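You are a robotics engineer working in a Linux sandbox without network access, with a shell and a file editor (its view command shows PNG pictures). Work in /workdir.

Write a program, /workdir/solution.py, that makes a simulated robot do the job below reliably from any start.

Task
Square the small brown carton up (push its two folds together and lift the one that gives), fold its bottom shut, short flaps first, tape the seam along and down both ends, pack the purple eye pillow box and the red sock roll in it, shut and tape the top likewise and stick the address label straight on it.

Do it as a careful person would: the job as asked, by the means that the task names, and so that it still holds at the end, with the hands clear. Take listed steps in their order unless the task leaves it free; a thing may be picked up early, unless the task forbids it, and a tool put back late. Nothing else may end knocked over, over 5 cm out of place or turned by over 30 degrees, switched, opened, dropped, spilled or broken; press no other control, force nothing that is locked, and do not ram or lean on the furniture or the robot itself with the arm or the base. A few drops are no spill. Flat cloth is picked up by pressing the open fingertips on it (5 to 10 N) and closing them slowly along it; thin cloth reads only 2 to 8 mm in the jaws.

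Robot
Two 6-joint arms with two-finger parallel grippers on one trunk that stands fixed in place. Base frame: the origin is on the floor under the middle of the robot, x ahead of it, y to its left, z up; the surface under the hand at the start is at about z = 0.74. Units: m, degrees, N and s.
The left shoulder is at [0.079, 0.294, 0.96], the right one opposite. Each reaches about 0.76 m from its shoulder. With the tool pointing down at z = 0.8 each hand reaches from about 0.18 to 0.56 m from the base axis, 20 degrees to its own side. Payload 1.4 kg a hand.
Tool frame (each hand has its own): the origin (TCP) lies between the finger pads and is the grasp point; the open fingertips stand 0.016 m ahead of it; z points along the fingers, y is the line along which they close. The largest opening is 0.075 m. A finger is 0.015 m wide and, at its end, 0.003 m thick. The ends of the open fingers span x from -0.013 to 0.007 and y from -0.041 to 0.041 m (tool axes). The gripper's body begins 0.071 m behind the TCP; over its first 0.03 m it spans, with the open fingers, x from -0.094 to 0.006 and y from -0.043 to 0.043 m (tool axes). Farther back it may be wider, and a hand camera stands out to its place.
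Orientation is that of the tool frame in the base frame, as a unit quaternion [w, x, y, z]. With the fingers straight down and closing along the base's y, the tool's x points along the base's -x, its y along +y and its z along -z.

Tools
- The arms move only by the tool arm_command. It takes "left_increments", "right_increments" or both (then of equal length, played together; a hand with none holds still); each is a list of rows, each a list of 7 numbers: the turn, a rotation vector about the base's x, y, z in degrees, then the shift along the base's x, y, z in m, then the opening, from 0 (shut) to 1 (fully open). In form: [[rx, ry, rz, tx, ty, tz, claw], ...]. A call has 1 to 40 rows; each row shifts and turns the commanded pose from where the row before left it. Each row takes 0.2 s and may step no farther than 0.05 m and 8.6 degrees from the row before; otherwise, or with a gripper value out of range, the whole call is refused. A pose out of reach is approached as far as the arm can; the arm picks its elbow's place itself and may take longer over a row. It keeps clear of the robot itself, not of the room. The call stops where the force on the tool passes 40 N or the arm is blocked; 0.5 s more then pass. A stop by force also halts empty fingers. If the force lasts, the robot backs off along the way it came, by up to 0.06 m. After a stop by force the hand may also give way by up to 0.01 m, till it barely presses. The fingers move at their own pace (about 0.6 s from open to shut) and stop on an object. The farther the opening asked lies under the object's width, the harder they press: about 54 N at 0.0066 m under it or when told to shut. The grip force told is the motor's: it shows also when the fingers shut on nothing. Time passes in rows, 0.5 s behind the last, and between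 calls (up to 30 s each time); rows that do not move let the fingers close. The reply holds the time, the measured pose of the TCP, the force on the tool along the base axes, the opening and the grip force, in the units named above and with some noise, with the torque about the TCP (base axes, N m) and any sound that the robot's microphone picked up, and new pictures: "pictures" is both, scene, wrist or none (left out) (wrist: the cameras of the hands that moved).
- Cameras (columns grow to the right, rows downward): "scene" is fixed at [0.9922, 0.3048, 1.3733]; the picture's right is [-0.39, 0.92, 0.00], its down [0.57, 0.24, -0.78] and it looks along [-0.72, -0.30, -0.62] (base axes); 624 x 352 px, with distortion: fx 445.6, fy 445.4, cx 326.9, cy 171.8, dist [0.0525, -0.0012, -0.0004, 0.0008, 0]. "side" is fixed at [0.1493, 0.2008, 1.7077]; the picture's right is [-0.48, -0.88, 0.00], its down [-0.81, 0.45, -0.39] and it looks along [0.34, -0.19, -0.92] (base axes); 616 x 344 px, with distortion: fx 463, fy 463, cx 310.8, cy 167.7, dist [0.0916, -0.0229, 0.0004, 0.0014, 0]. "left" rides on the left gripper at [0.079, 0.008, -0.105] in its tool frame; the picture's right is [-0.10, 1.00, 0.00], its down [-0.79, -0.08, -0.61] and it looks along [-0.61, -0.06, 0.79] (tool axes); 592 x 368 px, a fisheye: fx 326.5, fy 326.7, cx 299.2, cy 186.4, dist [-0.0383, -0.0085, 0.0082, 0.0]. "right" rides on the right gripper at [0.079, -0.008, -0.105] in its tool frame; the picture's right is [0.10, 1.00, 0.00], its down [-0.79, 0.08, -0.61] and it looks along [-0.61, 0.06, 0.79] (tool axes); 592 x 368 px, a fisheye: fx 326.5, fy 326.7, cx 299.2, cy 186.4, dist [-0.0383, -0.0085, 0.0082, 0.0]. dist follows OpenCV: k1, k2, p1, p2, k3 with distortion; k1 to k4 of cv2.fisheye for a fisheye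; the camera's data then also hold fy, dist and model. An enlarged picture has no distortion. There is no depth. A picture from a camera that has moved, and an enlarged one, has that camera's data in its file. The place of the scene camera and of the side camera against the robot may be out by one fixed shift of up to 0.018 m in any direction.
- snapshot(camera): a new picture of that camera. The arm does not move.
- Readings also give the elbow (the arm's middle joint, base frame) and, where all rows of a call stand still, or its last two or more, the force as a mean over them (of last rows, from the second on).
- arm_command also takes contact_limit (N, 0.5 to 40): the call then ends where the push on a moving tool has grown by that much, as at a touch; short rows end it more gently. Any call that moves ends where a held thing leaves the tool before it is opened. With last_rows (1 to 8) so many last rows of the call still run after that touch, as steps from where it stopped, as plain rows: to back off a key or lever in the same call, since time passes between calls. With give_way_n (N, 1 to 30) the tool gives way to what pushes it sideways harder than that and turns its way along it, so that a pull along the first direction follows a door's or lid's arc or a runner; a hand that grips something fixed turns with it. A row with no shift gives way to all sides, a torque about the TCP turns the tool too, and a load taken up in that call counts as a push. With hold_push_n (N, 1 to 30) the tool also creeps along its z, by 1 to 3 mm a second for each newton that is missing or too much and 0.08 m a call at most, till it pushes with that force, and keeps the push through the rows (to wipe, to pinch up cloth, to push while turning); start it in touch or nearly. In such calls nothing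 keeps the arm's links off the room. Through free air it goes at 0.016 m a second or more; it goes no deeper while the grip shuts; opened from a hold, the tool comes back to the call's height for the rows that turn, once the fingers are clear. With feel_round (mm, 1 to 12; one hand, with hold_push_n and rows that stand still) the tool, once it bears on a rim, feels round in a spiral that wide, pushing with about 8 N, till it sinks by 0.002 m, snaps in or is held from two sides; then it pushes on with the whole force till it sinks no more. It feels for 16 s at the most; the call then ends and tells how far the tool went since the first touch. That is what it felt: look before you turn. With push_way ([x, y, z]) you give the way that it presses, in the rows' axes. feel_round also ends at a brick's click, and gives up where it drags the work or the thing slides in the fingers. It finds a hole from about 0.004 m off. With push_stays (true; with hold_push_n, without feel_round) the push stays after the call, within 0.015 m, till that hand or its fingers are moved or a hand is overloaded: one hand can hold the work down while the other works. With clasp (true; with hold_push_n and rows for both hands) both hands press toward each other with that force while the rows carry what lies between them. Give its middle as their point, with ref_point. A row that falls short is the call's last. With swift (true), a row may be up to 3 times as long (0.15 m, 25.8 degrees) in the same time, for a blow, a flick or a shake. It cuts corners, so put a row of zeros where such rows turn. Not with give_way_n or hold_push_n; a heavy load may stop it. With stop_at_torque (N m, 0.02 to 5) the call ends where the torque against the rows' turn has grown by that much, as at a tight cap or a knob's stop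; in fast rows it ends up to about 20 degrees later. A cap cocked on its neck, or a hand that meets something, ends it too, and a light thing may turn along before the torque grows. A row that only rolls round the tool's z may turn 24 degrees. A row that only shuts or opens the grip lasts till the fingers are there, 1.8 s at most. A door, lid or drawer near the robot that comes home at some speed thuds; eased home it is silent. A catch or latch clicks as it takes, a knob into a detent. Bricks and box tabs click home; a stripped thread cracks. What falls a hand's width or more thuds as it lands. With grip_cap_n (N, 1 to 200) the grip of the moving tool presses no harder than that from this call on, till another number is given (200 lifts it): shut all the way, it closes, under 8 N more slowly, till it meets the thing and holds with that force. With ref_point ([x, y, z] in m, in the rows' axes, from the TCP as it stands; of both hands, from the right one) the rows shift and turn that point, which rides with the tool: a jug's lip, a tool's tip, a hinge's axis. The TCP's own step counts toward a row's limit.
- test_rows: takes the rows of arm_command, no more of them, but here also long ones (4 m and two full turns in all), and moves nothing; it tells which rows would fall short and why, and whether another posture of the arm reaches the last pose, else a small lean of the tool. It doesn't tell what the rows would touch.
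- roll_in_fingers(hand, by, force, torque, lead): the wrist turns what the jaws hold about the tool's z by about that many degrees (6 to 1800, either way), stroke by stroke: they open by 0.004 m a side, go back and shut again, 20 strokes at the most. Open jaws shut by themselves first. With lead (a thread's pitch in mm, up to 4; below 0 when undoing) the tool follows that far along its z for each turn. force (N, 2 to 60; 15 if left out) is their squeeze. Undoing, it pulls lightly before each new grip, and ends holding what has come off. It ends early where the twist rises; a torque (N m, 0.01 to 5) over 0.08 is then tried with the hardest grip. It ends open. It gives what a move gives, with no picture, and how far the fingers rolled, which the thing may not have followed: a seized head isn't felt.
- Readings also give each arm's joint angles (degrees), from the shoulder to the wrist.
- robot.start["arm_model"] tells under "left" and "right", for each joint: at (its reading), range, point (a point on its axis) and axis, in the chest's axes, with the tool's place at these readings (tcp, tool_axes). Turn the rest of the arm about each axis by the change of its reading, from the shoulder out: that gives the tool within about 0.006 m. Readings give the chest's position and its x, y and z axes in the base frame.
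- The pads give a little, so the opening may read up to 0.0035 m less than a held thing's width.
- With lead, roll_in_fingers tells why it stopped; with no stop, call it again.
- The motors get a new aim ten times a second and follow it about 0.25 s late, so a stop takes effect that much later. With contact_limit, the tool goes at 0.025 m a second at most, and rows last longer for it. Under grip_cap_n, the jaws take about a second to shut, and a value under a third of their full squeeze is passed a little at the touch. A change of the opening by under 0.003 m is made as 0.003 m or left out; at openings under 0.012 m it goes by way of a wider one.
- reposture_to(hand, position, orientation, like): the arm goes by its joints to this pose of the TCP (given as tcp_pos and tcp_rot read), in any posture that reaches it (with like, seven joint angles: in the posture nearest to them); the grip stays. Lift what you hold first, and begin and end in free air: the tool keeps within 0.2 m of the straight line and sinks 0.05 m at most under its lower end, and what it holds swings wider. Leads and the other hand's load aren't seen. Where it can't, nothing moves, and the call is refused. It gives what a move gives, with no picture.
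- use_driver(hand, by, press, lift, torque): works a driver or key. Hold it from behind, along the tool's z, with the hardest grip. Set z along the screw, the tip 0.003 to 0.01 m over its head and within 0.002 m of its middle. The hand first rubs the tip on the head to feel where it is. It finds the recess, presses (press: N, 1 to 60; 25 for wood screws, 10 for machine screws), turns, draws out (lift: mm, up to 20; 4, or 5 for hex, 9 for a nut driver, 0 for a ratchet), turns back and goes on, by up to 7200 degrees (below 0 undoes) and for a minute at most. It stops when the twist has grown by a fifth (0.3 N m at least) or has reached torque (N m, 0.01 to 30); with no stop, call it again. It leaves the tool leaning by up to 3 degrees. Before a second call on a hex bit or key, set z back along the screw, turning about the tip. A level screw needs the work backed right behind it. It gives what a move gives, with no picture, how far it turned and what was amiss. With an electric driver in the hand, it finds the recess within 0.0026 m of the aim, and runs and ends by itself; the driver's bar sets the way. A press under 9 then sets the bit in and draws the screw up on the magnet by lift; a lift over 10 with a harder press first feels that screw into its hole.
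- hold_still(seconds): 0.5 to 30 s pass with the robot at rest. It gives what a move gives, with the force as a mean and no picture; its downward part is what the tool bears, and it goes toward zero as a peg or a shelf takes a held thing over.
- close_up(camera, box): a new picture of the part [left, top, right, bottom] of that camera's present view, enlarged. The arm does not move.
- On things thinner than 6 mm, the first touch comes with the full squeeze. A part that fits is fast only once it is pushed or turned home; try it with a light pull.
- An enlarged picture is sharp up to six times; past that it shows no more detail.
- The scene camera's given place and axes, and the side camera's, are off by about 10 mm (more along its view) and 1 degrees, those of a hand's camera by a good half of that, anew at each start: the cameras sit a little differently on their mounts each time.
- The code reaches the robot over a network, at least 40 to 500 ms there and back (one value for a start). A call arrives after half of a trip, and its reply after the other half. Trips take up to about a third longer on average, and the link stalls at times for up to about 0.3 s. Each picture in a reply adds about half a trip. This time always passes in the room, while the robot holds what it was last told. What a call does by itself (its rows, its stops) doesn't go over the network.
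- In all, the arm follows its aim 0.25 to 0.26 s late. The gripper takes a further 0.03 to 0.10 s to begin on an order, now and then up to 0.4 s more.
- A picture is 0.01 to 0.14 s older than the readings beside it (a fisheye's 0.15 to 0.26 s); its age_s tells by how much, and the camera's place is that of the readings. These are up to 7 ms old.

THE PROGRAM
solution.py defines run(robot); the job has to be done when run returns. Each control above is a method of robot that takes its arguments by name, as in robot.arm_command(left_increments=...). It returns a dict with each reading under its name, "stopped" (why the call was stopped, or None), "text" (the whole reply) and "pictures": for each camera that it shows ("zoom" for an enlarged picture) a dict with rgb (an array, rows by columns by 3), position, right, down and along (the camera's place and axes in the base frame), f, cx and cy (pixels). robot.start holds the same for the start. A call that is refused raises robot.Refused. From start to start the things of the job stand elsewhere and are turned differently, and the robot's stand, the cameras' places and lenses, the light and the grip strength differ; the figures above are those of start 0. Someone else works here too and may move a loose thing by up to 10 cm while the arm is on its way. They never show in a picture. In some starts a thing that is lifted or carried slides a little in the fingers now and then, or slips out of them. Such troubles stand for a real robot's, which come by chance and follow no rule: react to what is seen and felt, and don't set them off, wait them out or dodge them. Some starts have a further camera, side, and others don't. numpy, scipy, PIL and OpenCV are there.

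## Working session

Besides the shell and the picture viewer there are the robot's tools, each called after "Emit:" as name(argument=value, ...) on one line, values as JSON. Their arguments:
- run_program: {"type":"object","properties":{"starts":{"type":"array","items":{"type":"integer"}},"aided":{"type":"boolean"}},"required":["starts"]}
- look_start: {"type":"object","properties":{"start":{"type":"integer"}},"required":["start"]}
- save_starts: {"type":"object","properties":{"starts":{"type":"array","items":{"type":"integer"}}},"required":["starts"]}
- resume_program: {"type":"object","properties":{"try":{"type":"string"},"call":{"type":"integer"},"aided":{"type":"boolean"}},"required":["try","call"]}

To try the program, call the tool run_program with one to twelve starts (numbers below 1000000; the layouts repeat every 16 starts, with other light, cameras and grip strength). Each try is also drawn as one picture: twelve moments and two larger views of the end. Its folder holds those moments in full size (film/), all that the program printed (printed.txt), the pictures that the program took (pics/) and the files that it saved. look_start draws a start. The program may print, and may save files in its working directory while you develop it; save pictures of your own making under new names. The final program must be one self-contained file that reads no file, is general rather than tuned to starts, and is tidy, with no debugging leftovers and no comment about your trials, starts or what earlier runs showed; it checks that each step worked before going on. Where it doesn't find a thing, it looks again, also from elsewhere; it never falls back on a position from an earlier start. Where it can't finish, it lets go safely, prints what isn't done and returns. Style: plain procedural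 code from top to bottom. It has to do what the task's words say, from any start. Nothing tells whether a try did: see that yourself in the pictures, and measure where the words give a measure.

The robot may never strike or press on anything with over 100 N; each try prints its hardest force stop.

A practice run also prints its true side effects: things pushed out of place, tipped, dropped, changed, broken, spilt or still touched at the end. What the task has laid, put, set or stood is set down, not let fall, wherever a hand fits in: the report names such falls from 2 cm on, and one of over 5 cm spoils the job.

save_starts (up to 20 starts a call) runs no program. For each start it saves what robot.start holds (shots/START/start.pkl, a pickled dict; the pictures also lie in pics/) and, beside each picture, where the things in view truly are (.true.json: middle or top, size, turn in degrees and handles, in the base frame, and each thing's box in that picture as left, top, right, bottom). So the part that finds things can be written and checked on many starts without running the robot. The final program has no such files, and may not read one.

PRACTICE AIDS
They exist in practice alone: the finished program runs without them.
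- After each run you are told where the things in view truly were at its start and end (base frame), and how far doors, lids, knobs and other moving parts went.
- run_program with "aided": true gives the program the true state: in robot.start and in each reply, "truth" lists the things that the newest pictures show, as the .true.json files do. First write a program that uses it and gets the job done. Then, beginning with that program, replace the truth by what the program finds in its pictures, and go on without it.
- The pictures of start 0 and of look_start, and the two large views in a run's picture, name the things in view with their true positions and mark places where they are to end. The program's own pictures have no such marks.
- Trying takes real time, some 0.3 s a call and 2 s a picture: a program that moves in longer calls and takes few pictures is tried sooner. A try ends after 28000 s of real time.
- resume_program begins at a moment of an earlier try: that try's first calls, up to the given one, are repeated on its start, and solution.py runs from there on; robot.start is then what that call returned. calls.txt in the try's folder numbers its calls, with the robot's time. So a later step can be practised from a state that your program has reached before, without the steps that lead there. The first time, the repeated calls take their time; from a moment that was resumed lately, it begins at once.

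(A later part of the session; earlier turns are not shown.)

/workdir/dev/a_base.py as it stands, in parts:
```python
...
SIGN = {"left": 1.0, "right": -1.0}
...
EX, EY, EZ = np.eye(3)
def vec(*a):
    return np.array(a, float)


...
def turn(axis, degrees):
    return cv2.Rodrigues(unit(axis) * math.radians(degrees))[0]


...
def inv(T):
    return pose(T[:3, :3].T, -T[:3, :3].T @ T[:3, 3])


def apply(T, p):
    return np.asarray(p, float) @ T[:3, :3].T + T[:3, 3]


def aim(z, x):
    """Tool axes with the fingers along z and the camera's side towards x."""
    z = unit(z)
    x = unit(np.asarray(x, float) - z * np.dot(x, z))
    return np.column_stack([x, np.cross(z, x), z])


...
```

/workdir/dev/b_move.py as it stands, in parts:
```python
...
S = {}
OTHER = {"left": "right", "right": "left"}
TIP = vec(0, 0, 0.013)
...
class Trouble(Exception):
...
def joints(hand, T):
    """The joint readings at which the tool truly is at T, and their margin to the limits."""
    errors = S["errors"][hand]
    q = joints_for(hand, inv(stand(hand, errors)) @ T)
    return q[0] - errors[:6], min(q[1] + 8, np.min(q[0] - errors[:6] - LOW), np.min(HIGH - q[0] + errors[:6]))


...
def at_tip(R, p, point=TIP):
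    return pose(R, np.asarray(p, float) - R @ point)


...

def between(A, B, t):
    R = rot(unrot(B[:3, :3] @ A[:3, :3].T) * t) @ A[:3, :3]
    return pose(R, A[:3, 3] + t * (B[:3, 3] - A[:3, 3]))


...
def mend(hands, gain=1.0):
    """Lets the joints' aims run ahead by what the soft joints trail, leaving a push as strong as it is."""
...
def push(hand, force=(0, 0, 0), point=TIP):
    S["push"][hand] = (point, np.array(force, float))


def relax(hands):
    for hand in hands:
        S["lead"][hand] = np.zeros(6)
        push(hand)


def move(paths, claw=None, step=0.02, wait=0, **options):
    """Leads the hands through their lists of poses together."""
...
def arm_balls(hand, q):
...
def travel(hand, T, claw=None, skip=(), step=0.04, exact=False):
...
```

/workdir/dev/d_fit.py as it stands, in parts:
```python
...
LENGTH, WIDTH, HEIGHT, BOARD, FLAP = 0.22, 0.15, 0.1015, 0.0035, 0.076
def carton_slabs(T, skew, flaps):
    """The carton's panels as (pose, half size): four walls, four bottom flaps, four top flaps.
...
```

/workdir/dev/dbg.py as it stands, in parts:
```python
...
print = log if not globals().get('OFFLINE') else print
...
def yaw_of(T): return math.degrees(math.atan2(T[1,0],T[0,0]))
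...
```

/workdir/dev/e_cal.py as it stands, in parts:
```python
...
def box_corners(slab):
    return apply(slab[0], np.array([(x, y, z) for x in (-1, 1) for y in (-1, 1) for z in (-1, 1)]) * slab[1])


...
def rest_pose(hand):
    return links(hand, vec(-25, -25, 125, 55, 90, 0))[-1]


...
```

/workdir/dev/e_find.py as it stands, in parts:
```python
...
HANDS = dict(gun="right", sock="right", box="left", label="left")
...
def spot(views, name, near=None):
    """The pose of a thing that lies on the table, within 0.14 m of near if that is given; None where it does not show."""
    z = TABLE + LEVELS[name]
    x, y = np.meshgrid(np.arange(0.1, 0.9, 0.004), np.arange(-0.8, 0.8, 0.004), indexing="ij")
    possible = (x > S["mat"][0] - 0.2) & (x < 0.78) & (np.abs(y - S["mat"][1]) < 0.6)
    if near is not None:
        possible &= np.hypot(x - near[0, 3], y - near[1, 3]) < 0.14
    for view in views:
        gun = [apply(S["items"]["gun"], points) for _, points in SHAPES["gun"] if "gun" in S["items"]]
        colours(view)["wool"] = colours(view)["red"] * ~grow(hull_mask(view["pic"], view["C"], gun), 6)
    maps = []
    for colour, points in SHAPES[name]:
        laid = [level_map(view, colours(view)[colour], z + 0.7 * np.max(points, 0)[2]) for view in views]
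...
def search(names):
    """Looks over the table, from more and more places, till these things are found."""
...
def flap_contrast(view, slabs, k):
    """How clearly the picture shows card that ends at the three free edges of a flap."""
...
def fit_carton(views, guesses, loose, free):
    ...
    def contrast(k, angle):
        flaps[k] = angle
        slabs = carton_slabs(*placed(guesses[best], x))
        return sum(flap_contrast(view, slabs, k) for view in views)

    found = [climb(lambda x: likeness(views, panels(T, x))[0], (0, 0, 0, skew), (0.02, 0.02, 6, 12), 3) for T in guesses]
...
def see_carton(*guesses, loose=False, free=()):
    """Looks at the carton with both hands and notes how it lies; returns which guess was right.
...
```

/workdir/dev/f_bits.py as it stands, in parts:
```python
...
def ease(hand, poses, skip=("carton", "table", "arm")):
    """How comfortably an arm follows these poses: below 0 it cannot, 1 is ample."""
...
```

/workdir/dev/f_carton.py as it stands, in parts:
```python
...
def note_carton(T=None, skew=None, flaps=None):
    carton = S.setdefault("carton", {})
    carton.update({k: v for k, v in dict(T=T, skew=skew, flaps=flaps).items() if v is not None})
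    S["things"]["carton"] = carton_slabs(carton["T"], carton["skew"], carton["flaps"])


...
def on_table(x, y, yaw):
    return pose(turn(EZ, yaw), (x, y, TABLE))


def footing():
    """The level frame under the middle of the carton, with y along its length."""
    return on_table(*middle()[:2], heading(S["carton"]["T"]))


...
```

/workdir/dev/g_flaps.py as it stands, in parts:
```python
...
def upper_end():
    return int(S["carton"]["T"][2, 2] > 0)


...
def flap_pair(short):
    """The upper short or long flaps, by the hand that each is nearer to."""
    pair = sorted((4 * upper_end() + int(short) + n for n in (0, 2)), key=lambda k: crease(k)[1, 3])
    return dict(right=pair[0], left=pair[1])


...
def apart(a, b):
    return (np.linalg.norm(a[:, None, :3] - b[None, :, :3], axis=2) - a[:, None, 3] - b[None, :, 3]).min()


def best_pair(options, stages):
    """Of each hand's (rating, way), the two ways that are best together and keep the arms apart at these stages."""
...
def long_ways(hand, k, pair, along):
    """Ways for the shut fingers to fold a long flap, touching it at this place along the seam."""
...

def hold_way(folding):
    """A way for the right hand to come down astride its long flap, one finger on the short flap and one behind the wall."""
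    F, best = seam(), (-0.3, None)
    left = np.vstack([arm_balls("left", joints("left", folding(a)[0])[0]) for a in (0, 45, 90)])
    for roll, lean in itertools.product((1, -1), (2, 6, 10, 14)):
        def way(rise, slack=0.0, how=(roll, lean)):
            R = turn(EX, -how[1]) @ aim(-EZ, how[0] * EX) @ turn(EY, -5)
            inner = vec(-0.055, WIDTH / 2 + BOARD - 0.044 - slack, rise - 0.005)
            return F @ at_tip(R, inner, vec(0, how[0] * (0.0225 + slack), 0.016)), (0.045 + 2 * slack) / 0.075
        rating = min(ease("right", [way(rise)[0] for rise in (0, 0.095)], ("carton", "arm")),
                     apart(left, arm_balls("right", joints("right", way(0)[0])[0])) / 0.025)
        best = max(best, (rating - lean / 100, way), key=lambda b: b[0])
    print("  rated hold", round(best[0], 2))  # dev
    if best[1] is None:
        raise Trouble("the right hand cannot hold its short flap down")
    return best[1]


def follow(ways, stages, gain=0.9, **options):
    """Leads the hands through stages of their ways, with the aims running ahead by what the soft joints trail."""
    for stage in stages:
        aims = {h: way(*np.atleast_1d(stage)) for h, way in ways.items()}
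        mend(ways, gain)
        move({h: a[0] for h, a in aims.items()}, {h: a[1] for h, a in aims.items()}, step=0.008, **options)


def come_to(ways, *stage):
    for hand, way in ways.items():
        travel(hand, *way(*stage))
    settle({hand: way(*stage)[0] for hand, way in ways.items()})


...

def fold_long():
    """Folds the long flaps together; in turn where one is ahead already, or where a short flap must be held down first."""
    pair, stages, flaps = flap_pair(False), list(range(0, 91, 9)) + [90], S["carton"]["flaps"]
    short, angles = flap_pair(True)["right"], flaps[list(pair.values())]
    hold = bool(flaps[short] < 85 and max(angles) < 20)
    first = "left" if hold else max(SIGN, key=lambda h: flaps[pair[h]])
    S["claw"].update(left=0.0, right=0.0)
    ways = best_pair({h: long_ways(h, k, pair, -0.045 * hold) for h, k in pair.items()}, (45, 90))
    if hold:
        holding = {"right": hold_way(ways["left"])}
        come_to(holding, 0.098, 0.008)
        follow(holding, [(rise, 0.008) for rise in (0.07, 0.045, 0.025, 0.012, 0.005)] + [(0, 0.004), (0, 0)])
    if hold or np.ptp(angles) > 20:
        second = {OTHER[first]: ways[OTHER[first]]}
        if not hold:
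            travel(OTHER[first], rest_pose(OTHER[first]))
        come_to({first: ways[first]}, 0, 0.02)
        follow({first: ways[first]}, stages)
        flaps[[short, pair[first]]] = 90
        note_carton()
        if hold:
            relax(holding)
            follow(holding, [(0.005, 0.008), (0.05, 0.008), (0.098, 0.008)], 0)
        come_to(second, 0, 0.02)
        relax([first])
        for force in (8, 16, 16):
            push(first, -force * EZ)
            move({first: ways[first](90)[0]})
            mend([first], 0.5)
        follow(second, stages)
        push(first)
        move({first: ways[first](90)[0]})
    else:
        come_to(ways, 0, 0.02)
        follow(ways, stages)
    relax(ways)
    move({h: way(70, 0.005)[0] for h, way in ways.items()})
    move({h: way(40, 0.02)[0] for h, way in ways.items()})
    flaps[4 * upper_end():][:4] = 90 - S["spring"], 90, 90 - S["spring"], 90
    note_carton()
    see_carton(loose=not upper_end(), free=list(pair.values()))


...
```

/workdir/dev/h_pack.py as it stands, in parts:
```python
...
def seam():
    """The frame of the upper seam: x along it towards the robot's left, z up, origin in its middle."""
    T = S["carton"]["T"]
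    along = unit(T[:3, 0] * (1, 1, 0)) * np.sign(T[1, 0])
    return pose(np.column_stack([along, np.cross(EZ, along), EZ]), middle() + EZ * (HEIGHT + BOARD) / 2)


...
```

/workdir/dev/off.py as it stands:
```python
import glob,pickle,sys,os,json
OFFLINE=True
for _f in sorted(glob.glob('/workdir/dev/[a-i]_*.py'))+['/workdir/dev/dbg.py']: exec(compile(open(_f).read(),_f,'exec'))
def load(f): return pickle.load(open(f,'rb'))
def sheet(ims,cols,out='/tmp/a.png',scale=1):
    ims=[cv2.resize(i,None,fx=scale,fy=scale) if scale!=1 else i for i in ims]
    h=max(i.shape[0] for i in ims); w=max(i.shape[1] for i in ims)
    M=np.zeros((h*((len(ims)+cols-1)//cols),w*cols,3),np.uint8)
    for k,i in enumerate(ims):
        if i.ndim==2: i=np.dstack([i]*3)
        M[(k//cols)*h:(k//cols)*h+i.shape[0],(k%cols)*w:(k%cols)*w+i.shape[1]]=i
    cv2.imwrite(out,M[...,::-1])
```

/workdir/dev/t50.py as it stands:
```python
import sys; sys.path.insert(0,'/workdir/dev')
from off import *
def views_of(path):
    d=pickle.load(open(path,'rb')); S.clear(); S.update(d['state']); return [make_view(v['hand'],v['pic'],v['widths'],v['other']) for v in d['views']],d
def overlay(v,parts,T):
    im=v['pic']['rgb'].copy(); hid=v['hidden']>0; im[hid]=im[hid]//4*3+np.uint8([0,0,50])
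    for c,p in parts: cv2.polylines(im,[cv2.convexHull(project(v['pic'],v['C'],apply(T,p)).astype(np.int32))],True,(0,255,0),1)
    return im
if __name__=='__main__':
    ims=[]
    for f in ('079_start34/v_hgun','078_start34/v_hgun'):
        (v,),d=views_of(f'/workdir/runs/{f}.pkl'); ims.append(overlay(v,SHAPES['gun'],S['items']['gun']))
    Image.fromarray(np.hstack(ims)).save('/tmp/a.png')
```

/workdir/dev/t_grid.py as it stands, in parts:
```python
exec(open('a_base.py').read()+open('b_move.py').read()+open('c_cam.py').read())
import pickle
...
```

```bash
cd /workdir; for s in 48 52; do echo "#### $s"; grep -E "^==|RETRY|Not done|CRASH|label|!" runs/093_start$s/log.txt | cut -c1-170; done
```

```text
#### 48
== ready t 92 real 112 call 42
== clear t 114 real 28 call 56
== stood t 271 real 199 call 142
RETRY t 325 call 177 the short flaps do not stay down ['shut_end']
== trouble1 177
== shut1 t 412 real 97 call 237
  ! 324 527.5 heard: snap
== tape1 t 570 real 286 call 343
== turned t 680 real 143 call 402
== box t 730 real 70 call 437
== sock t 791 real 77 call 479
== shut2 t 901 real 175 call 565
  ! 667 1039.9 heard: snap
== tape2 t 1080 real 340 call 684
label [0.526 0.305] 0 0.56/1.00 off [5 0 0] 0.6 tilt 0
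take label 0.53 -1
label 0.63 [ 0.3942 -0.1442  0.845 ]
label seen [-7. -1.  0.] True 0.95/0.98
label (array([-7.,  2.,  0.]), 0.4, 0, [0.844, 0.845]) [[-161.0, 126.0, 159.0], [-16.0, -93.0, 157.0]] C [-2.  5. -0.]
== label t 1157 real 130 call 740
== back t 1191 real 42 call 764
#### 52
== ready t 96 real 114 call 42
== clear t 124 real 35 call 58
  ! 120 250.2 stopped in row 4 (right hand): the held thing left the tool; the commanded pose is now the measured one
== stood t 316 real 236 call 145
== shut1 t 404 real 117 call 197
  ! 276 539.7 heard: snap
== tape1 t 584 real 316 call 292
== turned t 714 real 165 call 345
== box t 773 real 77 call 376
== sock t 838 real 80 call 411
== shut2 t 980 real 219 call 499
  ! 630 1214.0 right hand out of reach, approached as far as the arm can: row 9 (row 9: the arm would meet the other arm; short by 0.004 m and 1.0 degrees)
  ! 642 1230.3 heard: snap
== tape2 t 1271 real 497 call 659
RETRY t 1281 call 664 the left hand finds no place to look from ['stick_label', 'take_label', 'locate', 'watch']
== trouble1 664
RETRY t 1299 call 674 the left hand finds no place to look from ['stick_label', 'take_label', 'locate', 'watch']
== trouble2 674
RETRY t 1318 call 684 the left hand finds no place to look from ['stick_label', 'take_label', 'locate', 'watch']
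== trouble3 684
RETRY t 1336 call 694 the left hand finds no place to look from ['stick_label', 'take_label', 'locate', 'watch']
== trouble4 694
Not done, as the left hand finds no place to look from: sticking the label on, putting the gun back.
```

```bash
cd /workdir; echo "### 54"; sed -n '/^== sock/,$p' runs/093_start54/log.txt | cut -c1-170 | head -40; echo "### 55"; sed -n '/^== shut1/,$p' runs/093_start55/log.txt | cut -c1-170 | head -50
```

```text
### 54
== sock t 820 real 72 call 497
18 see t 826 mid [0.424 0.022 0.792] hd 41.8 sk 90.0 sh 0.56 [ 0 -6  0  0] | off [ 1 -3  0] 1.0 sk 87 [ 1 -2  1  0]
  rated 1.16
19 see t 873 mid [0.425 0.022 0.792] hd 41.8 sk 90.0 sh 0.66 [ 0 87  0 87] | off [ 1 -2  0] 1.1 sk 87 [ 0 86  0 82]
  rated 1.08
20 see t 908 mid [0.494 0.088 0.792] hd 48.0 sk 90.0 sh 0.72 [39 90  0 90] | off [ 3 -2  0] 1.0 sk 88 [39 88  1 84]
21 see t 916 mid [0.49  0.091 0.792] hd 47.4 sk 90.0 sh 0.64 [42 90  0 90] | off [-1  1  0] 0.4 sk 88 [39 88  1 84]
RETRY t 916 call 565 the long flaps do not stay over the short ones ['shut_end']
== trouble2 565
22 see t 930 mid [0.488 0.09  0.792] hd 47.9 sk 90.0 sh 0.61 [36 84  3 84] | off [-4  0  0] 0.9 sk 88 [39 88  1 84]
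  slide left 0.47
  slide right -1.76
RETRY t 930 call 572 the hands cannot slide the carton ['shut_end', 'bring', 'slide']
== trouble3 572
23 see t 945 mid [0.492 0.089 0.792] hd 46.7 sk 90.0 sh 0.63 [39 90  0 87] | off [ 0 -1  0] 0.3 sk 88 [39 88  1 84]
  slide left 0.47
  slide right -1.76
RETRY t 945 call 579 the hands cannot slide the carton ['shut_end', 'bring', 'slide']
== trouble4 579
24 see t 959 mid [0.49  0.091 0.792] hd 46.7 sk 90.0 sh 0.64 [39 90  0 87] | off [-1  0  0] 0.3 sk 88 [39 88  1 84]
  slide left 0.47
  slide right -1.76
RETRY t 959 call 586 the hands cannot slide the carton ['shut_end', 'bring', 'slide']
== trouble5 586
Not done, as the hands cannot slide the carton: folding the top shut, taping the top, sticking the label on, putting the gun back.
gun [ 0.457 -0.471] 52 0.70/0.96 off [-2  0  0] 0.3 tilt 0
gun [ 0.457 -0.47 ] 52 0.71/0.97 off [-2  1  0] 0.3 tilt 0
   shift 16 gun [ 3. -1.] 0.53/0.75 [ 2. -1.  0.]
   shift 17 gun [11. -0.] 0.62/0.80 [ 2. -1.  0.]
took gun 1.03 0.0218 [0. 0. 0.]
gun [ 0.457 -0.39 ] 7 0.69/0.99 off [-2  0  0] -0.3 tilt 0
### 55
== shut1 t 516 real 75 call 336
16 see t 519 mid [ 0.468 -0.145  0.867] hd 48.7 sk 87.1 sh 0.73 [51 90 39 90] | off [ 2 -3  0] 0.9 sk 88 [48 91 33 91]
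tape 0.21 -26 64 [0.21 0.97 1.03 0.74]
gun [ 0.539 -0.466] 52 0.71/0.99 off [ 8 -5  0] 1.9 tilt 0
   shift 6 gun [-3.  0.] 0.89/0.49 [-8.  5.  0.]
   shift 7 gun [-2. -2.] 0.95/0.45 [-8.  5.  0.]
took gun 0.81 0.0219 [0. 0. 8.]
RETRY t 548 call 362 the right arm does not reach ['tape_end', 'tape_seam', 'travel', 'move']
== trouble3 362
17 see t 586 mid [ 0.468 -0.145  0.867] hd 48.7 sk 87.1 sh 0.19 [90 90 90 90] | off [ 27 -58   0] 24.4 sk 87 [53 91 53 91]
  ! 392 590.2 right hand out of reach, approached as far as the arm can: row 4 (row 4: joint 4 at its end (1 is at the shoulder); short by 0.002 m and 3.0 degrees)
18 see t 591 mid [ 0.442 -0.087  0.867] hd 25.1 sk 88.8 sh 0.78 [54 90 69 90] | off [ 1 -1  0] 0.8 sk 87 [53 91 53 91]
19 see t 600 mid [ 0.441 -0.089  0.867] hd 24.6 sk 89.9 sh 0.85 [54 90 54 90] | off [ 0 -2  0] 0.3 sk 87 [53 91 53 91]
  slide left 0.44
  slide right 0.59
20 see t 639 mid [ 0.44  -0.098  0.867] hd 32.4 sk 89.1 sh 0.63 [54 90 54 90] | off [-2  3  0] 0.0 sk 88 [53 91 53 91]
  slide left 0.44
  slide right 0.59
21 see t 672 mid [ 0.433 -0.107  0.867] hd 36.6 sk 80.7 sh 0.61 [54 90 54 90] | off [-1 -6  0] 1.2 sk 88 [53 91 53 91]
  slide left 0.44
  slide right 0.59
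22 see t 703 mid [ 0.426 -0.117  0.867] hd 44.3 sk 87.0 sh 0.71 [54 90 54 90] | off [-2  1  0] 0.3 sk 88 [48 91 53 91]
tape 0.7 -42 52 [0.7  1.01 1.04 0.77]
gun [ 0.532 -0.464] 54 0.70/1.00 off [ 5 -1  0] 1.7 tilt 0
   shift 8 gun [ 1. -4.] 0.94/0.51 [-5.  2.  0.]
   shift 9 gun [  6. -16.] 0.74/0.56 [-0. -4.  0.]
gun [ 0.54  -0.462] 63 0.71/0.99 off [ 6 -2  0] 2.7 tilt 0
RETRY t 740 call 495 the gun cannot be gripped where it lies ['tape_end', 'tape_seam', 'take']
== trouble4 495
23 see t 763 mid [ 0.461 -0.158  0.867] hd 27.5 sk 90.1 sh 0.82 [57 90 51 90] | off [2 0 0] 0.1 sk 88 [53 90 53 91]
  slide left 0.44
  slide right 0.59
24 see t 790 mid [ 0.449 -0.133  0.867] hd 50.0 sk 87.8 sh 0.65 [57 90 51 90] | off [-2  1  0] 0.2 sk 87 [48 90 53 91]
  slide left -0.25
  slide right 0.22
25 see t 820 mid [ 0.426 -0.118  0.867] hd 39.5 sk 82.1 sh 0.44 [57 90 51 90] | off [ 1 -5  0] 2.7 sk 88 [48 90 53 91]
26 see t 824 mid [ 0.427 -0.112  0.867] hd 37.0 sk 88.0 sh 0.77 [57 90 51 90] | off [2 1 0] 0.3 sk 88 [48 90 53 91]
  slide left 0.44
  slide right 0.59
27 see t 853 mid [ 0.444 -0.122  0.867] hd 47.0 sk 86.5 sh 0.75 [57 90 51 90] | off [0 0 0] 0.4 sk 87 [47 90 53 91]
tape 0.76 -34 58 [0.8  1.   1.04 0.79]
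RETRY t 856 call 577 the left arm does not reach ['tape_end', 'tape_seam', 'hold_flaps', 'travel', 'move']
== trouble5 577
28 see t 869 mid [ 0.439 -0.124  0.867] hd 46.5 sk 87.3 sh 0.62 [42 90 51 90] | off [-5 -3  0] 0.2 sk 87 [47 90 53 91]
tape 0.64 -42 58 [0.64 1.   1.04 0.79]
gun [ 0.543 -0.462] 62 0.70/1.00 off [ 7 -5  0] 1.6 tilt 0
RETRY t 888 call 601 the gun cannot be gripped where it lies ['tape_end', 'tape_seam', 'take']
== trouble6 601
Not done, as the gun cannot be gripped where it lies: taping the bottom, turning the carton over, packing the box, packing the sock roll, folding the top shut, taping the
gun [ 0.544 -0.462] 62 0.70/1.00 off [ 8 -6  0] 2.0 tilt 0
```

```bash
cd /workdir; echo "### 55"; sed -n '1,/^== shut1/p' runs/093_start55/log.txt | cut -c1-150 | grep -v "shift\|rated\|slide"; echo "### 52"; sed -n '/^== shut2/,/^== tape2/p' runs/093_start52/log.txt | cut -c1-150 | grep -v "heard \["; grep -B3 -A2 RETRY runs/093_start48/log.txt | cut -c1-150;  grep -B3 -A2 RETRY runs/093_start54/log.txt | head -6| cut -c1-150
```

```text
### 55
place [  0.523   0.099 -19.943] gauge [-0.001 -0.005] -0.7 mat [0.54  0.084]
bench 0.4 [ 0.48 -0.05 20.  ] False
== ready t 94 real 111 call 42
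  spot gun 0.67 (array([ 0.535, -0.47 ]), 50)
gun [ 0.589 -0.339] 6 0.69/0.95 off [4 0 0] 0.7 tilt 0
took gun 1.00 0.0219 [0. 0. 0.]
  spot sock 0.59 (array([ 0.41 , -0.445]), -50)
sock [ 0.498 -0.165] -22 0.54/1.00 off [-3  3  0] -2.0 tilt 0
took sock 1.01 0.0521 [3.8 0.  0. ]
== clear t 144 real 64 call 80
1 see t 151 mid [0.517 0.101 0.746] hd -18.9 sk 2.0 sh 0.74 [0 0 0 0] | off [-6  2  0] 1.0 sk 2 [0 0 0 0]
2 see t 178 mid [ 0.473 -0.028  0.746] hd 14.2 sk 2.0 sh 0.72 [0 0 0 0] | off [-3  1  0] 1.0 sk 2 [0 0 0 0]
3 see t 199 mid [ 0.477 -0.048  0.746] hd 23.0 sk 2.0 sh 0.86 [0 0 0 0] | off [-3  1  0] 0.1 sk 2 [0 0 0 0]
104 sk 105 lift 0 lf [137 744] L [ 90 162] R [-6 -1] [[-1, -2], [-3, 3]]
4 see t 250 mid [ 0.461 -0.005  0.805] hd 22.7 sk 54.7 sh 0.82 [0 0 0 0] | off [-2 -1  0] 0.2 sk 54 [0 0 0 0]
  ! 164 268.8 stopped in row 3 (right hand): the held thing left the tool; the commanded pose is now the measured one
138.0 sk 135 lift 0 lf [155 743] L [ 81 163] R [-13  -7] [[-2, -2], [-3, 7]]
5 see t 296 mid [0.44  0.051 0.818] hd 22.8 sk 91.1 sh 0.89 [0 0 0 0] | off [-3 -5  0] 0.6 sk 92 [0 0 0 0]
stand up 0.54 left (-45, 1, 0, 26) [ 0.46   -0.125   0.8668]
6 see t 327 mid [ 0.456 -0.126  0.867] hd 42.5 sk 86.6 sh 0.63 [0 0 0 0] | off [-4 -1  0] 0.2 sk 88 [0 0 0 0]
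== stood t 327 real 236 call 189
7 see t 330 mid [ 0.458 -0.129  0.867] hd 42.8 sk 87.9 sh 0.69 [0 0 0 6] | off [-2 -4  0] 0.2 sk 88 [0 0 0 0]
8 see t 371 mid [ 0.456 -0.128  0.867] hd 44.2 sk 86.3 sh 0.61 [ 0  3  0 99] | off [-4 -2  0] 0.4 sk 87 [-2 97 -2 98]
RETRY t 371 call 223 the short flaps do not stay down ['shut_end']
== trouble1 223
9 see t 383 mid [ 0.455 -0.128  0.867] hd 44.3 sk 86.7 sh 0.60 [ 3 93 -6 96] | off [-6 -2  0] 0.5 sk 87 [-2 97 -2 98]
10 see t 424 mid [ 0.45  -0.126  0.867] hd 41.1 sk 89.8 sh 0.56 [ 3 90 -6 93] | off [-4  0  0] 0.6 sk 88 [-1 91 -1 92]
11 see t 450 mid [ 0.506 -0.07   0.867] hd 44.7 sk 86.8 sh 0.62 [15 90 39 90] | off [-3 -1  0] 0.5 sk 87 [14 91 40 91]
12 see t 454 mid [ 0.509 -0.068  0.867] hd 46.1 sk 86.8 sh 0.80 [18 90 39 90] | off [-1  1  0] 1.8 sk 87 [14 91 40 91]
RETRY t 454 call 286 the long flaps do not stay over the short ones ['shut_end']
== trouble2 286
13 see t 468 mid [ 0.505 -0.074  0.867] hd 44.9 sk 85.9 sh 0.53 [18  9 39 90] | off [-5 -5  0] 0.7 sk 87 [14 91 40 91]
14 see t 512 mid [ 0.472 -0.131  0.867] hd 43.8 sk 103.6 sh 0.50 [81 90 39 90] | off [ 5 11  0] 4.0 sk 88 [48 91 33 91]
15 see t 516 mid [ 0.463 -0.144  0.867] hd 47.3 sk 86.6 sh 0.76 [51 90 33 90] | off [-4 -2  0] 0.6 sk 88 [48 91 33 91]
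== shut1 t 516 real 75 call 336
### 52
== shut2 t 980 real 219 call 499
19 see t 984 mid [0.429 0.005 0.792] hd 42.1 sk 90.0 sh 0.73 [54 90 42 90] | off [ 1 -2  0] 0.2 sk 88 [53 89 41 88]
  slide left 0.4
  slide right 0.71
20 see t 1029 mid [ 0.422 -0.124  0.792] hd 33.9 sk 90.0 sh 0.74 [54 90 42 90] | off [ 0 -1  0] 0.1 sk 88 [53 89 40 88]
  slide left 0.47
  slide right 0.71
21 see t 1063 mid [ 0.417 -0.127  0.792] hd 32.4 sk 90.0 sh 0.74 [54 90 42 90] | off [-5  1  0] 0.6 sk 88 [53 89 40 88]
  slide left 0.47
  slide right 0.71
22 see t 1098 mid [ 0.422 -0.131  0.792] hd 32.6 sk 90.0 sh 0.68 [54 90 42 90] | off [-5  1  0] 0.5 sk 88 [53 89 40 88]
tape 0.64 -50 58 [0.79 1.02 1.03 0.64]
gun [ 0.458 -0.467] 52 0.66/0.99 off [0 3 0] 0.8 tilt 0
   shift 13 gun [2. 0.] 0.96/0.40 [-0. -3.  0.]
   shift 14 gun [ 4. -1.] 0.94/0.36 [-0. -3.  0.]
took gun 1.03 0.0217 [2.5 0.  0.5]
  slid gun [ 0.   0.  -0.5] 0.0217
  ! 630 1214.0 right hand out of reach, approached as far as the arm can: row 9 (row 9: the arm would meet the other arm; short by 0.004 m and 1.0 deg
[ 0.124 -0.046 58.    -4.     0.   ] roller [122.  -1. -44.] g 58 F [5. 1. 0.] C [-0. -7. -0.] [90. 90. 90. 90.] slip [0. 1. 2.]
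  ! 642 1230.3 heard: snap
23 see t 1267 mid [ 0.425 -0.129  0.792] hd 31.0 sk 90.0 sh 0.70 [90 90 90 90] | off [-4  1  0] 0.6 sk 87 [90 90 90 90]
  tape seen ['1.00/1.00', '1.00/1.00', '1.00/1.00', '1.00/1.00', '1.00/1.00', '0.96/1.00'] 0.34198105 0.56648487
== tape2 t 1271 real 497 call 659
6 see t 276 mid [ 0.418 -0.084  0.867] hd 44.1 sk 81.6 sh 0.83 [0 0 0 0] | off [0 0 0] 0.3 sk 83 [0 0 0 0]
  rated 0.89
7 see t 325 mid [ 0.415 -0.081  0.867] hd 47.3 sk 87.2 sh 0.63 [ 0 -3  0 96] | off [-1  0  0] 2.4 sk 87 [-1 96 -1 97]
RETRY t 325 call 177 the short flaps do not stay down ['shut_end']
== trouble1 177
8 see t 339 mid [ 0.412 -0.08   0.867] hd 43.6 sk 91.3 sh 0.69 [-3  6  3 96] | off [-4  2  0] 1.3 sk 87 [-1 96 -1 97]
6 see t 299 mid [ 0.41  -0.111  0.867] hd 40.6 sk 82.1 sh 0.76 [ 0 -3  0  0] | off [-1 -2  0] 0.7 sk 82 [0 0 0 0]
  rated 0.9
7 see t 344 mid [ 0.407 -0.108  0.867] hd 44.2 sk 87.7 sh 0.60 [ 0 -3  0 93] | off [-3  0  0] 0.9 sk 87 [ 0 95  0 96]
RETRY t 344 call 200 the short flaps do not stay down ['shut_end']
== trouble1 200
8 see t 357 mid [ 0.406 -0.109  0.867] hd 43.8 sk 88.4 sh 0.73 [ 3 93  0 93] | off [-4 -1  0] 0.5 sk 87 [ 0 95  0 96]
```

```bash
cd /workdir; cat > dev/t60.py <<'E'
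from t50 import *
def state(p): S.clear(); S.update(pickle.load(open('/workdir/runs/'+p+'.pkl','rb')))
if __name__=='__main__':
    for p in ('093_start52/ready','093_start48/ready','093_start55/ready'):
        state(p); print(p,S['mat'],{k:(T[:2,3].round(3),round(yaw_of(T))) for k,T in S['items'].items()},S['things']['clutter'][0][0][0,3]-0.15,S['places'])
E
cd dev; python3 t60.py; sed -n 355,392p ../runs/093_start55/calls.txt | cut -c1-90 | tr '\n' ';'
```

```text
093_start52/ready [ 0.448 -0.06 ] {'box': (array([0.406, 0.296]), -15), 'label': (array([ 0.748, -0.722]), -15), 'gun': (array([ 0.464, -0.448]), 7), 'sock': (array([ 0.372, -0.32 ]), 4)} 0.865866076144083 {'bottom': (0.425, -0.125, 42), 'rolling': (0.425, -0.03, 0), 'packing': (0.425, 0.01, 42), 'top': (0.425, -0.125, 36.5), 'flat': (np.float64(0.44300000000000006), -0.05, 20)}
093_start48/ready [ 0.444 -0.06 ] {'box': (array([0.339, 0.28 ]), 6), 'label': (array([0.528, 0.304]), 2), 'gun': (array([ 0.456, -0.449]), 6), 'sock': (array([ 0.366, -0.32 ]), 4)} 0.7140000000000001 {'bottom': (0.425, -0.125, 42), 'rolling': (0.425, -0.03, 0), 'packing': (0.425, 0.01, 42), 'top': (0.425, -0.125, 36.5), 'flat': (np.float64(0.43900000000000006), -0.05, 20)}
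093_start55/ready [0.54  0.084] {'box': (array([0.541, 0.469]), -21), 'label': (array([0.693, 0.466]), 4), 'gun': (array([ 0.589, -0.34 ]), 6), 'sock': (array([ 0.502, -0.168]), -20)} 0.81 {'bottom': (0.46, -0.125, 42), 'rolling': (0.46, -0.03, 0), 'packing': (0.46, 0.01, 42), 'top': (0.46, -0.125, 36.5), 'flat': (np.float64(0.48), -0.05, 20)}
355 540.9 s arm_command;356 541.0 s snapshot;357 542.9 s arm_command;358 542.9 s snapshot;359 543.8 s arm_command;360 546.4 s arm_command;361 546.4 s snapshot;362 548.1 s arm_command;363 549.8 s arm_command;364 550.8 s arm_command;365 552.0 s arm_command;366 553.1 s arm_command;367 554.3 s arm_command;368 555.3 s arm_command;369 556.5 s arm_command;370 557.6 s arm_command;371 558.8 s arm_command;372 559.6 s arm_command;373 560.4 s arm_command;374 561.2 s arm_command;375 562.8 s arm_command;376 563.7 s arm_command;377 565.7 s arm_command;378 567.1 s arm_command;379 571.3 s arm_command;380 572.3 s arm_command;381 576.7 s arm_command;382 577.7 s arm_command;383 581.7 s arm_command;384 582.7 s arm_command;385 582.7 s snapshot;386 584.8 s arm_command;387 585.8 s arm_command;388 585.9 s snapshot;389 587.7 s arm_command;390 588.7 s arm_command;391 588.7 s snapshot;392 590.2 s arm_command;
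```

```bash
cd /workdir
cat > dev/t61.py <<'E'
from t60 import *
ims=[]
for f in ['093_start48/v_c07','093_start55/v_c08']:
    vs,d=views_of(f'/workdir/runs/{f}.pkl'); c=S['carton']; k=flap_pair(True)['left']
    for v in vs:
        row=[]
        for a in (0,45,81,87,93,96,102):
            fl=d['true']['flaps'].copy(); fl[k]=a; row.append(round(flap_contrast(v,carton_slabs(c['T'],c['skew'],fl),k)))
        print(f,v['hand'],k,row)
        sl=carton_slabs(c['T'],c['skew'],c['flaps']); ims.append(overlay(v,[('',box_corners(sl[4+k]))],np.eye(4))[:300,120:480])
sheet(ims,4,scale=1)
E
cd dev; python3 t61.py
```

```text
093_start48/v_c07 left 1 [36, -21, 2, 13, 84, 81, -12]
093_start48/v_c07 right 1 [10, 0, 12, 17, 23, 19, 5]
093_start55/v_c08 left 1 [82, 32, 7, 20, 72, 67, -3]
093_start55/v_c08 right 1 [-1, -6, 3, 7, 23, 24, 30]
```

View /tmp/a.png

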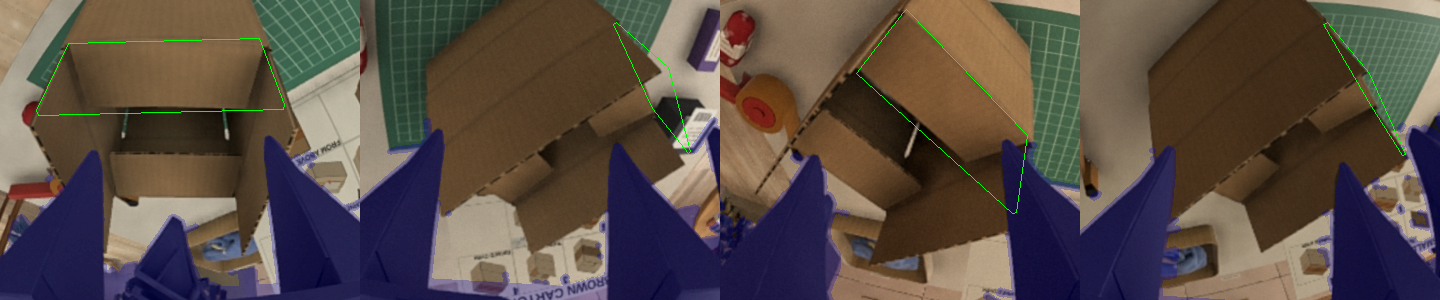

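```bash
cd /workdir; cat > dev/ed.py <<'E'
def sub(f,a,b,n=1):
    f='/workdir/dev/'+f; s=open(f).read(); assert s.count(a)>=1,(f,a); open(f,'w').write(s.replace(a,b) if n==0 else s.replace(a,b,n))
def redef(f,name,new):
    import re
    f='/workdir/dev/'+f; s=open(f).read(); m=re.search(r'^def '+name+r'\(.*?(?=^\S|\Z)(?<=\n)',s,re.S|re.M)
    start=s.index('def '+name+'('); assert start==0 or s[start-1]=='\n'
    m=re.compile(r'\n\n\n(?=\S)|\n*\Z').search(s,start); open(f,'w').write(s[:start]+new.strip('\n')+s[m.start():] if new else s[:start].rstrip('\n')+s[m.start():])
E
cd dev; python3 - <<'E'
from ed import *
sub('e_find.py','''        return sum(flap_contrast(view, slabs, k) for view in views)
''','''        return sum(flap_contrast(view, slabs, k) for view in views) * (1 - abs(angle - S["carton"]["flaps"][k]) / 220)
''')
sub('e_find.py','''(x < 0.78) & (np.abs(y - S["mat"][1]) < 0.6)''','''(x < 0.78) & (np.abs(y - S["mat"][1] - 0.2 * SIGN[HANDS[name]]) < 0.42)''')
sub('b_move.py','''def between(A, B, t):''','''def raised(hand, T, rise):
    """The pose with the fingertips higher by rise, pitched as little as the arm's reach asks."""
    across = np.cross(EZ, T[:3, 3] - (0.06, 0.3 * SIGN[hand], 0))
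    ways = [at_tip(turn(across, pitch) @ T[:3, :3], apply(T, TIP) + rise * EZ) for pitch in (0, -3, 3, -6, 6, -10, 10, -15, 15)]
    return max(ways, key=lambda W: min(joints(hand, W)[1], 6))


def between(A, B, t):''')
redef('g_flaps.py','hold_way','''
def hold_way(hand, along, folding):
    """A way for a hand to come down astride its long flap, one finger on the short flap and one behind the wall."""
    F, best = seam(), (-0.3, None)
    other = np.vstack([arm_balls(OTHER[hand], joints(OTHER[hand], folding(a)[0])[0]) for a in (0, 45, 90)])
    for roll, lean, ahead in itertools.product((1, -1), (2, 6, 10, 14), (5, 0, -5)):
        def way(rise, slack=0.0, how=(roll, lean, ahead), s=-SIGN[hand]):
            R = turn(EX, -s * how[1]) @ aim(-EZ, how[0] * EX) @ turn(EY, -how[2])
            inner = vec(math.copysign(0.055, along), s * (WIDTH / 2 + BOARD - 0.044 - slack), rise - 0.005)
            return F @ at_tip(R, inner, vec(0, s * how[0] * (0.0225 + slack), 0.016)), (0.045 + 2 * slack) / 0.075
        rating = min(ease(hand, [way(rise)[0] for rise in (0, 0.098)], ("carton", "arm")),
                     apart(other, arm_balls(hand, joints(hand, way(0)[0])[0])) / 0.025)
        best = max(best, (rating - lean / 100 + (ahead - 5) / 50, way), key=lambda b: b[0])
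    print("  rated hold", round(best[0], 2))  # dev
    if best[1] is None:
        raise Trouble(f"the {hand} hand cannot hold the carton")
    return best[1]
''')
redef('g_flaps.py','fold_long','''
def fold_long():
    """Folds one long flap while the other hand holds the carton and a short flap, then presses it while the other is folded."""
    pair, stages, flaps = flap_pair(False), list(range(0, 91, 9)) + [90], S["carton"]["flaps"]
    first, second = ("right", "left") if flaps[pair["right"]] > max(25, flaps[pair["left"]]) else ("left", "right")
    S["claw"].update(left=0.0, right=0.0)
    ways = best_pair({h: long_ways(h, k, pair, -0.045) for h, k in pair.items()}, (45, 90))
    holding = {second: hold_way(second, -0.045, ways[first])}

    def press(hand, forces, wait=0):
        relax([hand])
        for force in forces:
            push(hand, -force * EZ)
            move({hand: ways[hand](90)[0]}, wait=wait)
            mend([hand], 0.5)

    travel(first, rest_pose(first))
    come_to(holding, 0.098, 0.008)
    follow(holding, [(rise, 0.008) for rise in (0.07, 0.045, 0.025, 0.012, 0.005)] + [(0, 0.004), (0, 0)])
    come_to({first: ways[first]}, 0, 0.02)
    follow({first: ways[first]}, stages)
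    flaps[[*flap_pair(True).values(), pair[first]]] = 90
    note_carton()
    relax(holding)
    follow(holding, [(0.005, 0.008), (0.05, 0.008), (0.098, 0.008)], 0)
    come_to({second: ways[second]}, 0, 0.02)
    press(first, (8, 16, 16))
    follow({second: ways[second]}, stages)
    press(second, (10, 10), 10)
    for hand in SIGN:
        push(hand)
    move({h: way(90)[0] for h, way in ways.items()})
    relax(ways)
    move({h: way(70, 0.005)[0] for h, way in ways.items()})
    move({h: way(40, 0.02)[0] for h, way in ways.items()})
    flaps[list(pair.values())] = 90 - S["spring"]
    note_carton()
    see_carton(loose=not upper_end(), free=list(pair.values()))
''')
E
cat > t62.py <<'E'
from t60 import *
import builtins,off,time
g=fold_long.__globals__; out=[]; g['print']=lambda *a: out.append(a[-1])
for p,places in (('093_start55/shut1',[(0.425,-0.125,42),(0.41,-0.085,47),(0.46,-0.125,42),(0.44,-0.15,37),(0.48,-0.11,47)]),('093_start54/sock',[(0.425,0.01,42),(0.46,0.01,42),(0.44,0.04,48),(0.44,-0.125,42),(0.44,-0.05,42)])):
  for place in places:
    state(p); note_carton(on_table(*place)@inv(footing())@S['carton']['T']); S['carton']['flaps'][4*upper_end():][:4]=0,90,0,90; note_carton(); pair=flap_pair(False); S['claw'].update(left=0.0,right=0.0); row=[]
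    for along in (-0.045,0.045):
        out.clear()
        try:
            ways=best_pair({h: long_ways(h,k,pair,along) for h,k in pair.items()},(45,90))
            for h in ('right','left'):
                try: hold_way(h,along,ways[OTHER[h]])
                except Trouble: pass
        except Trouble: pass
        row.append([float(x) for x in out])
    builtins.print(upper_end(),place,row)
E
time python3 t62.py
```

```text
0 (0.425, -0.125, 42) [[0.87, 0.46, -0.3], [1.07, 0.57, -0.3]]
0 (0.41, -0.085, 47) [[1.07, 0.45, -0.3], [1.08, 0.56, -0.3]]
0 (0.46, -0.125, 42) [[0.51, 0.31, -0.3], [1.02, 0.52, -0.3]]
0 (0.44, -0.15, 37) [[0.02, 0.46, -0.3], [1.0, 0.56, -0.3]]
0 (0.48, -0.11, 47) [[0.51, 0.05, -0.3], [1.07, 0.45, -0.3]]
1 (0.425, 0.01, 42) [[1.08, 0.89, -0.3], [1.1, 0.82, 0.35]]
1 (0.46, 0.01, 42) [[1.02, 0.86, -0.3], [1.07, 0.89, -0.3]]
1 (0.44, 0.04, 48) [[1.08, 0.81, -0.3], [1.15, 0.89, 0.45]]
1 (0.44, -0.125, 42) [[0.99, 0.89, -0.3], [1.08, 0.93, -0.3]]
1 (0.44, -0.05, 42) [[1.02, 0.89, -0.3], [1.08, 0.91, -0.3]]
real	0m17.902s
user	0m18.021s
sys	0m0.040s
```

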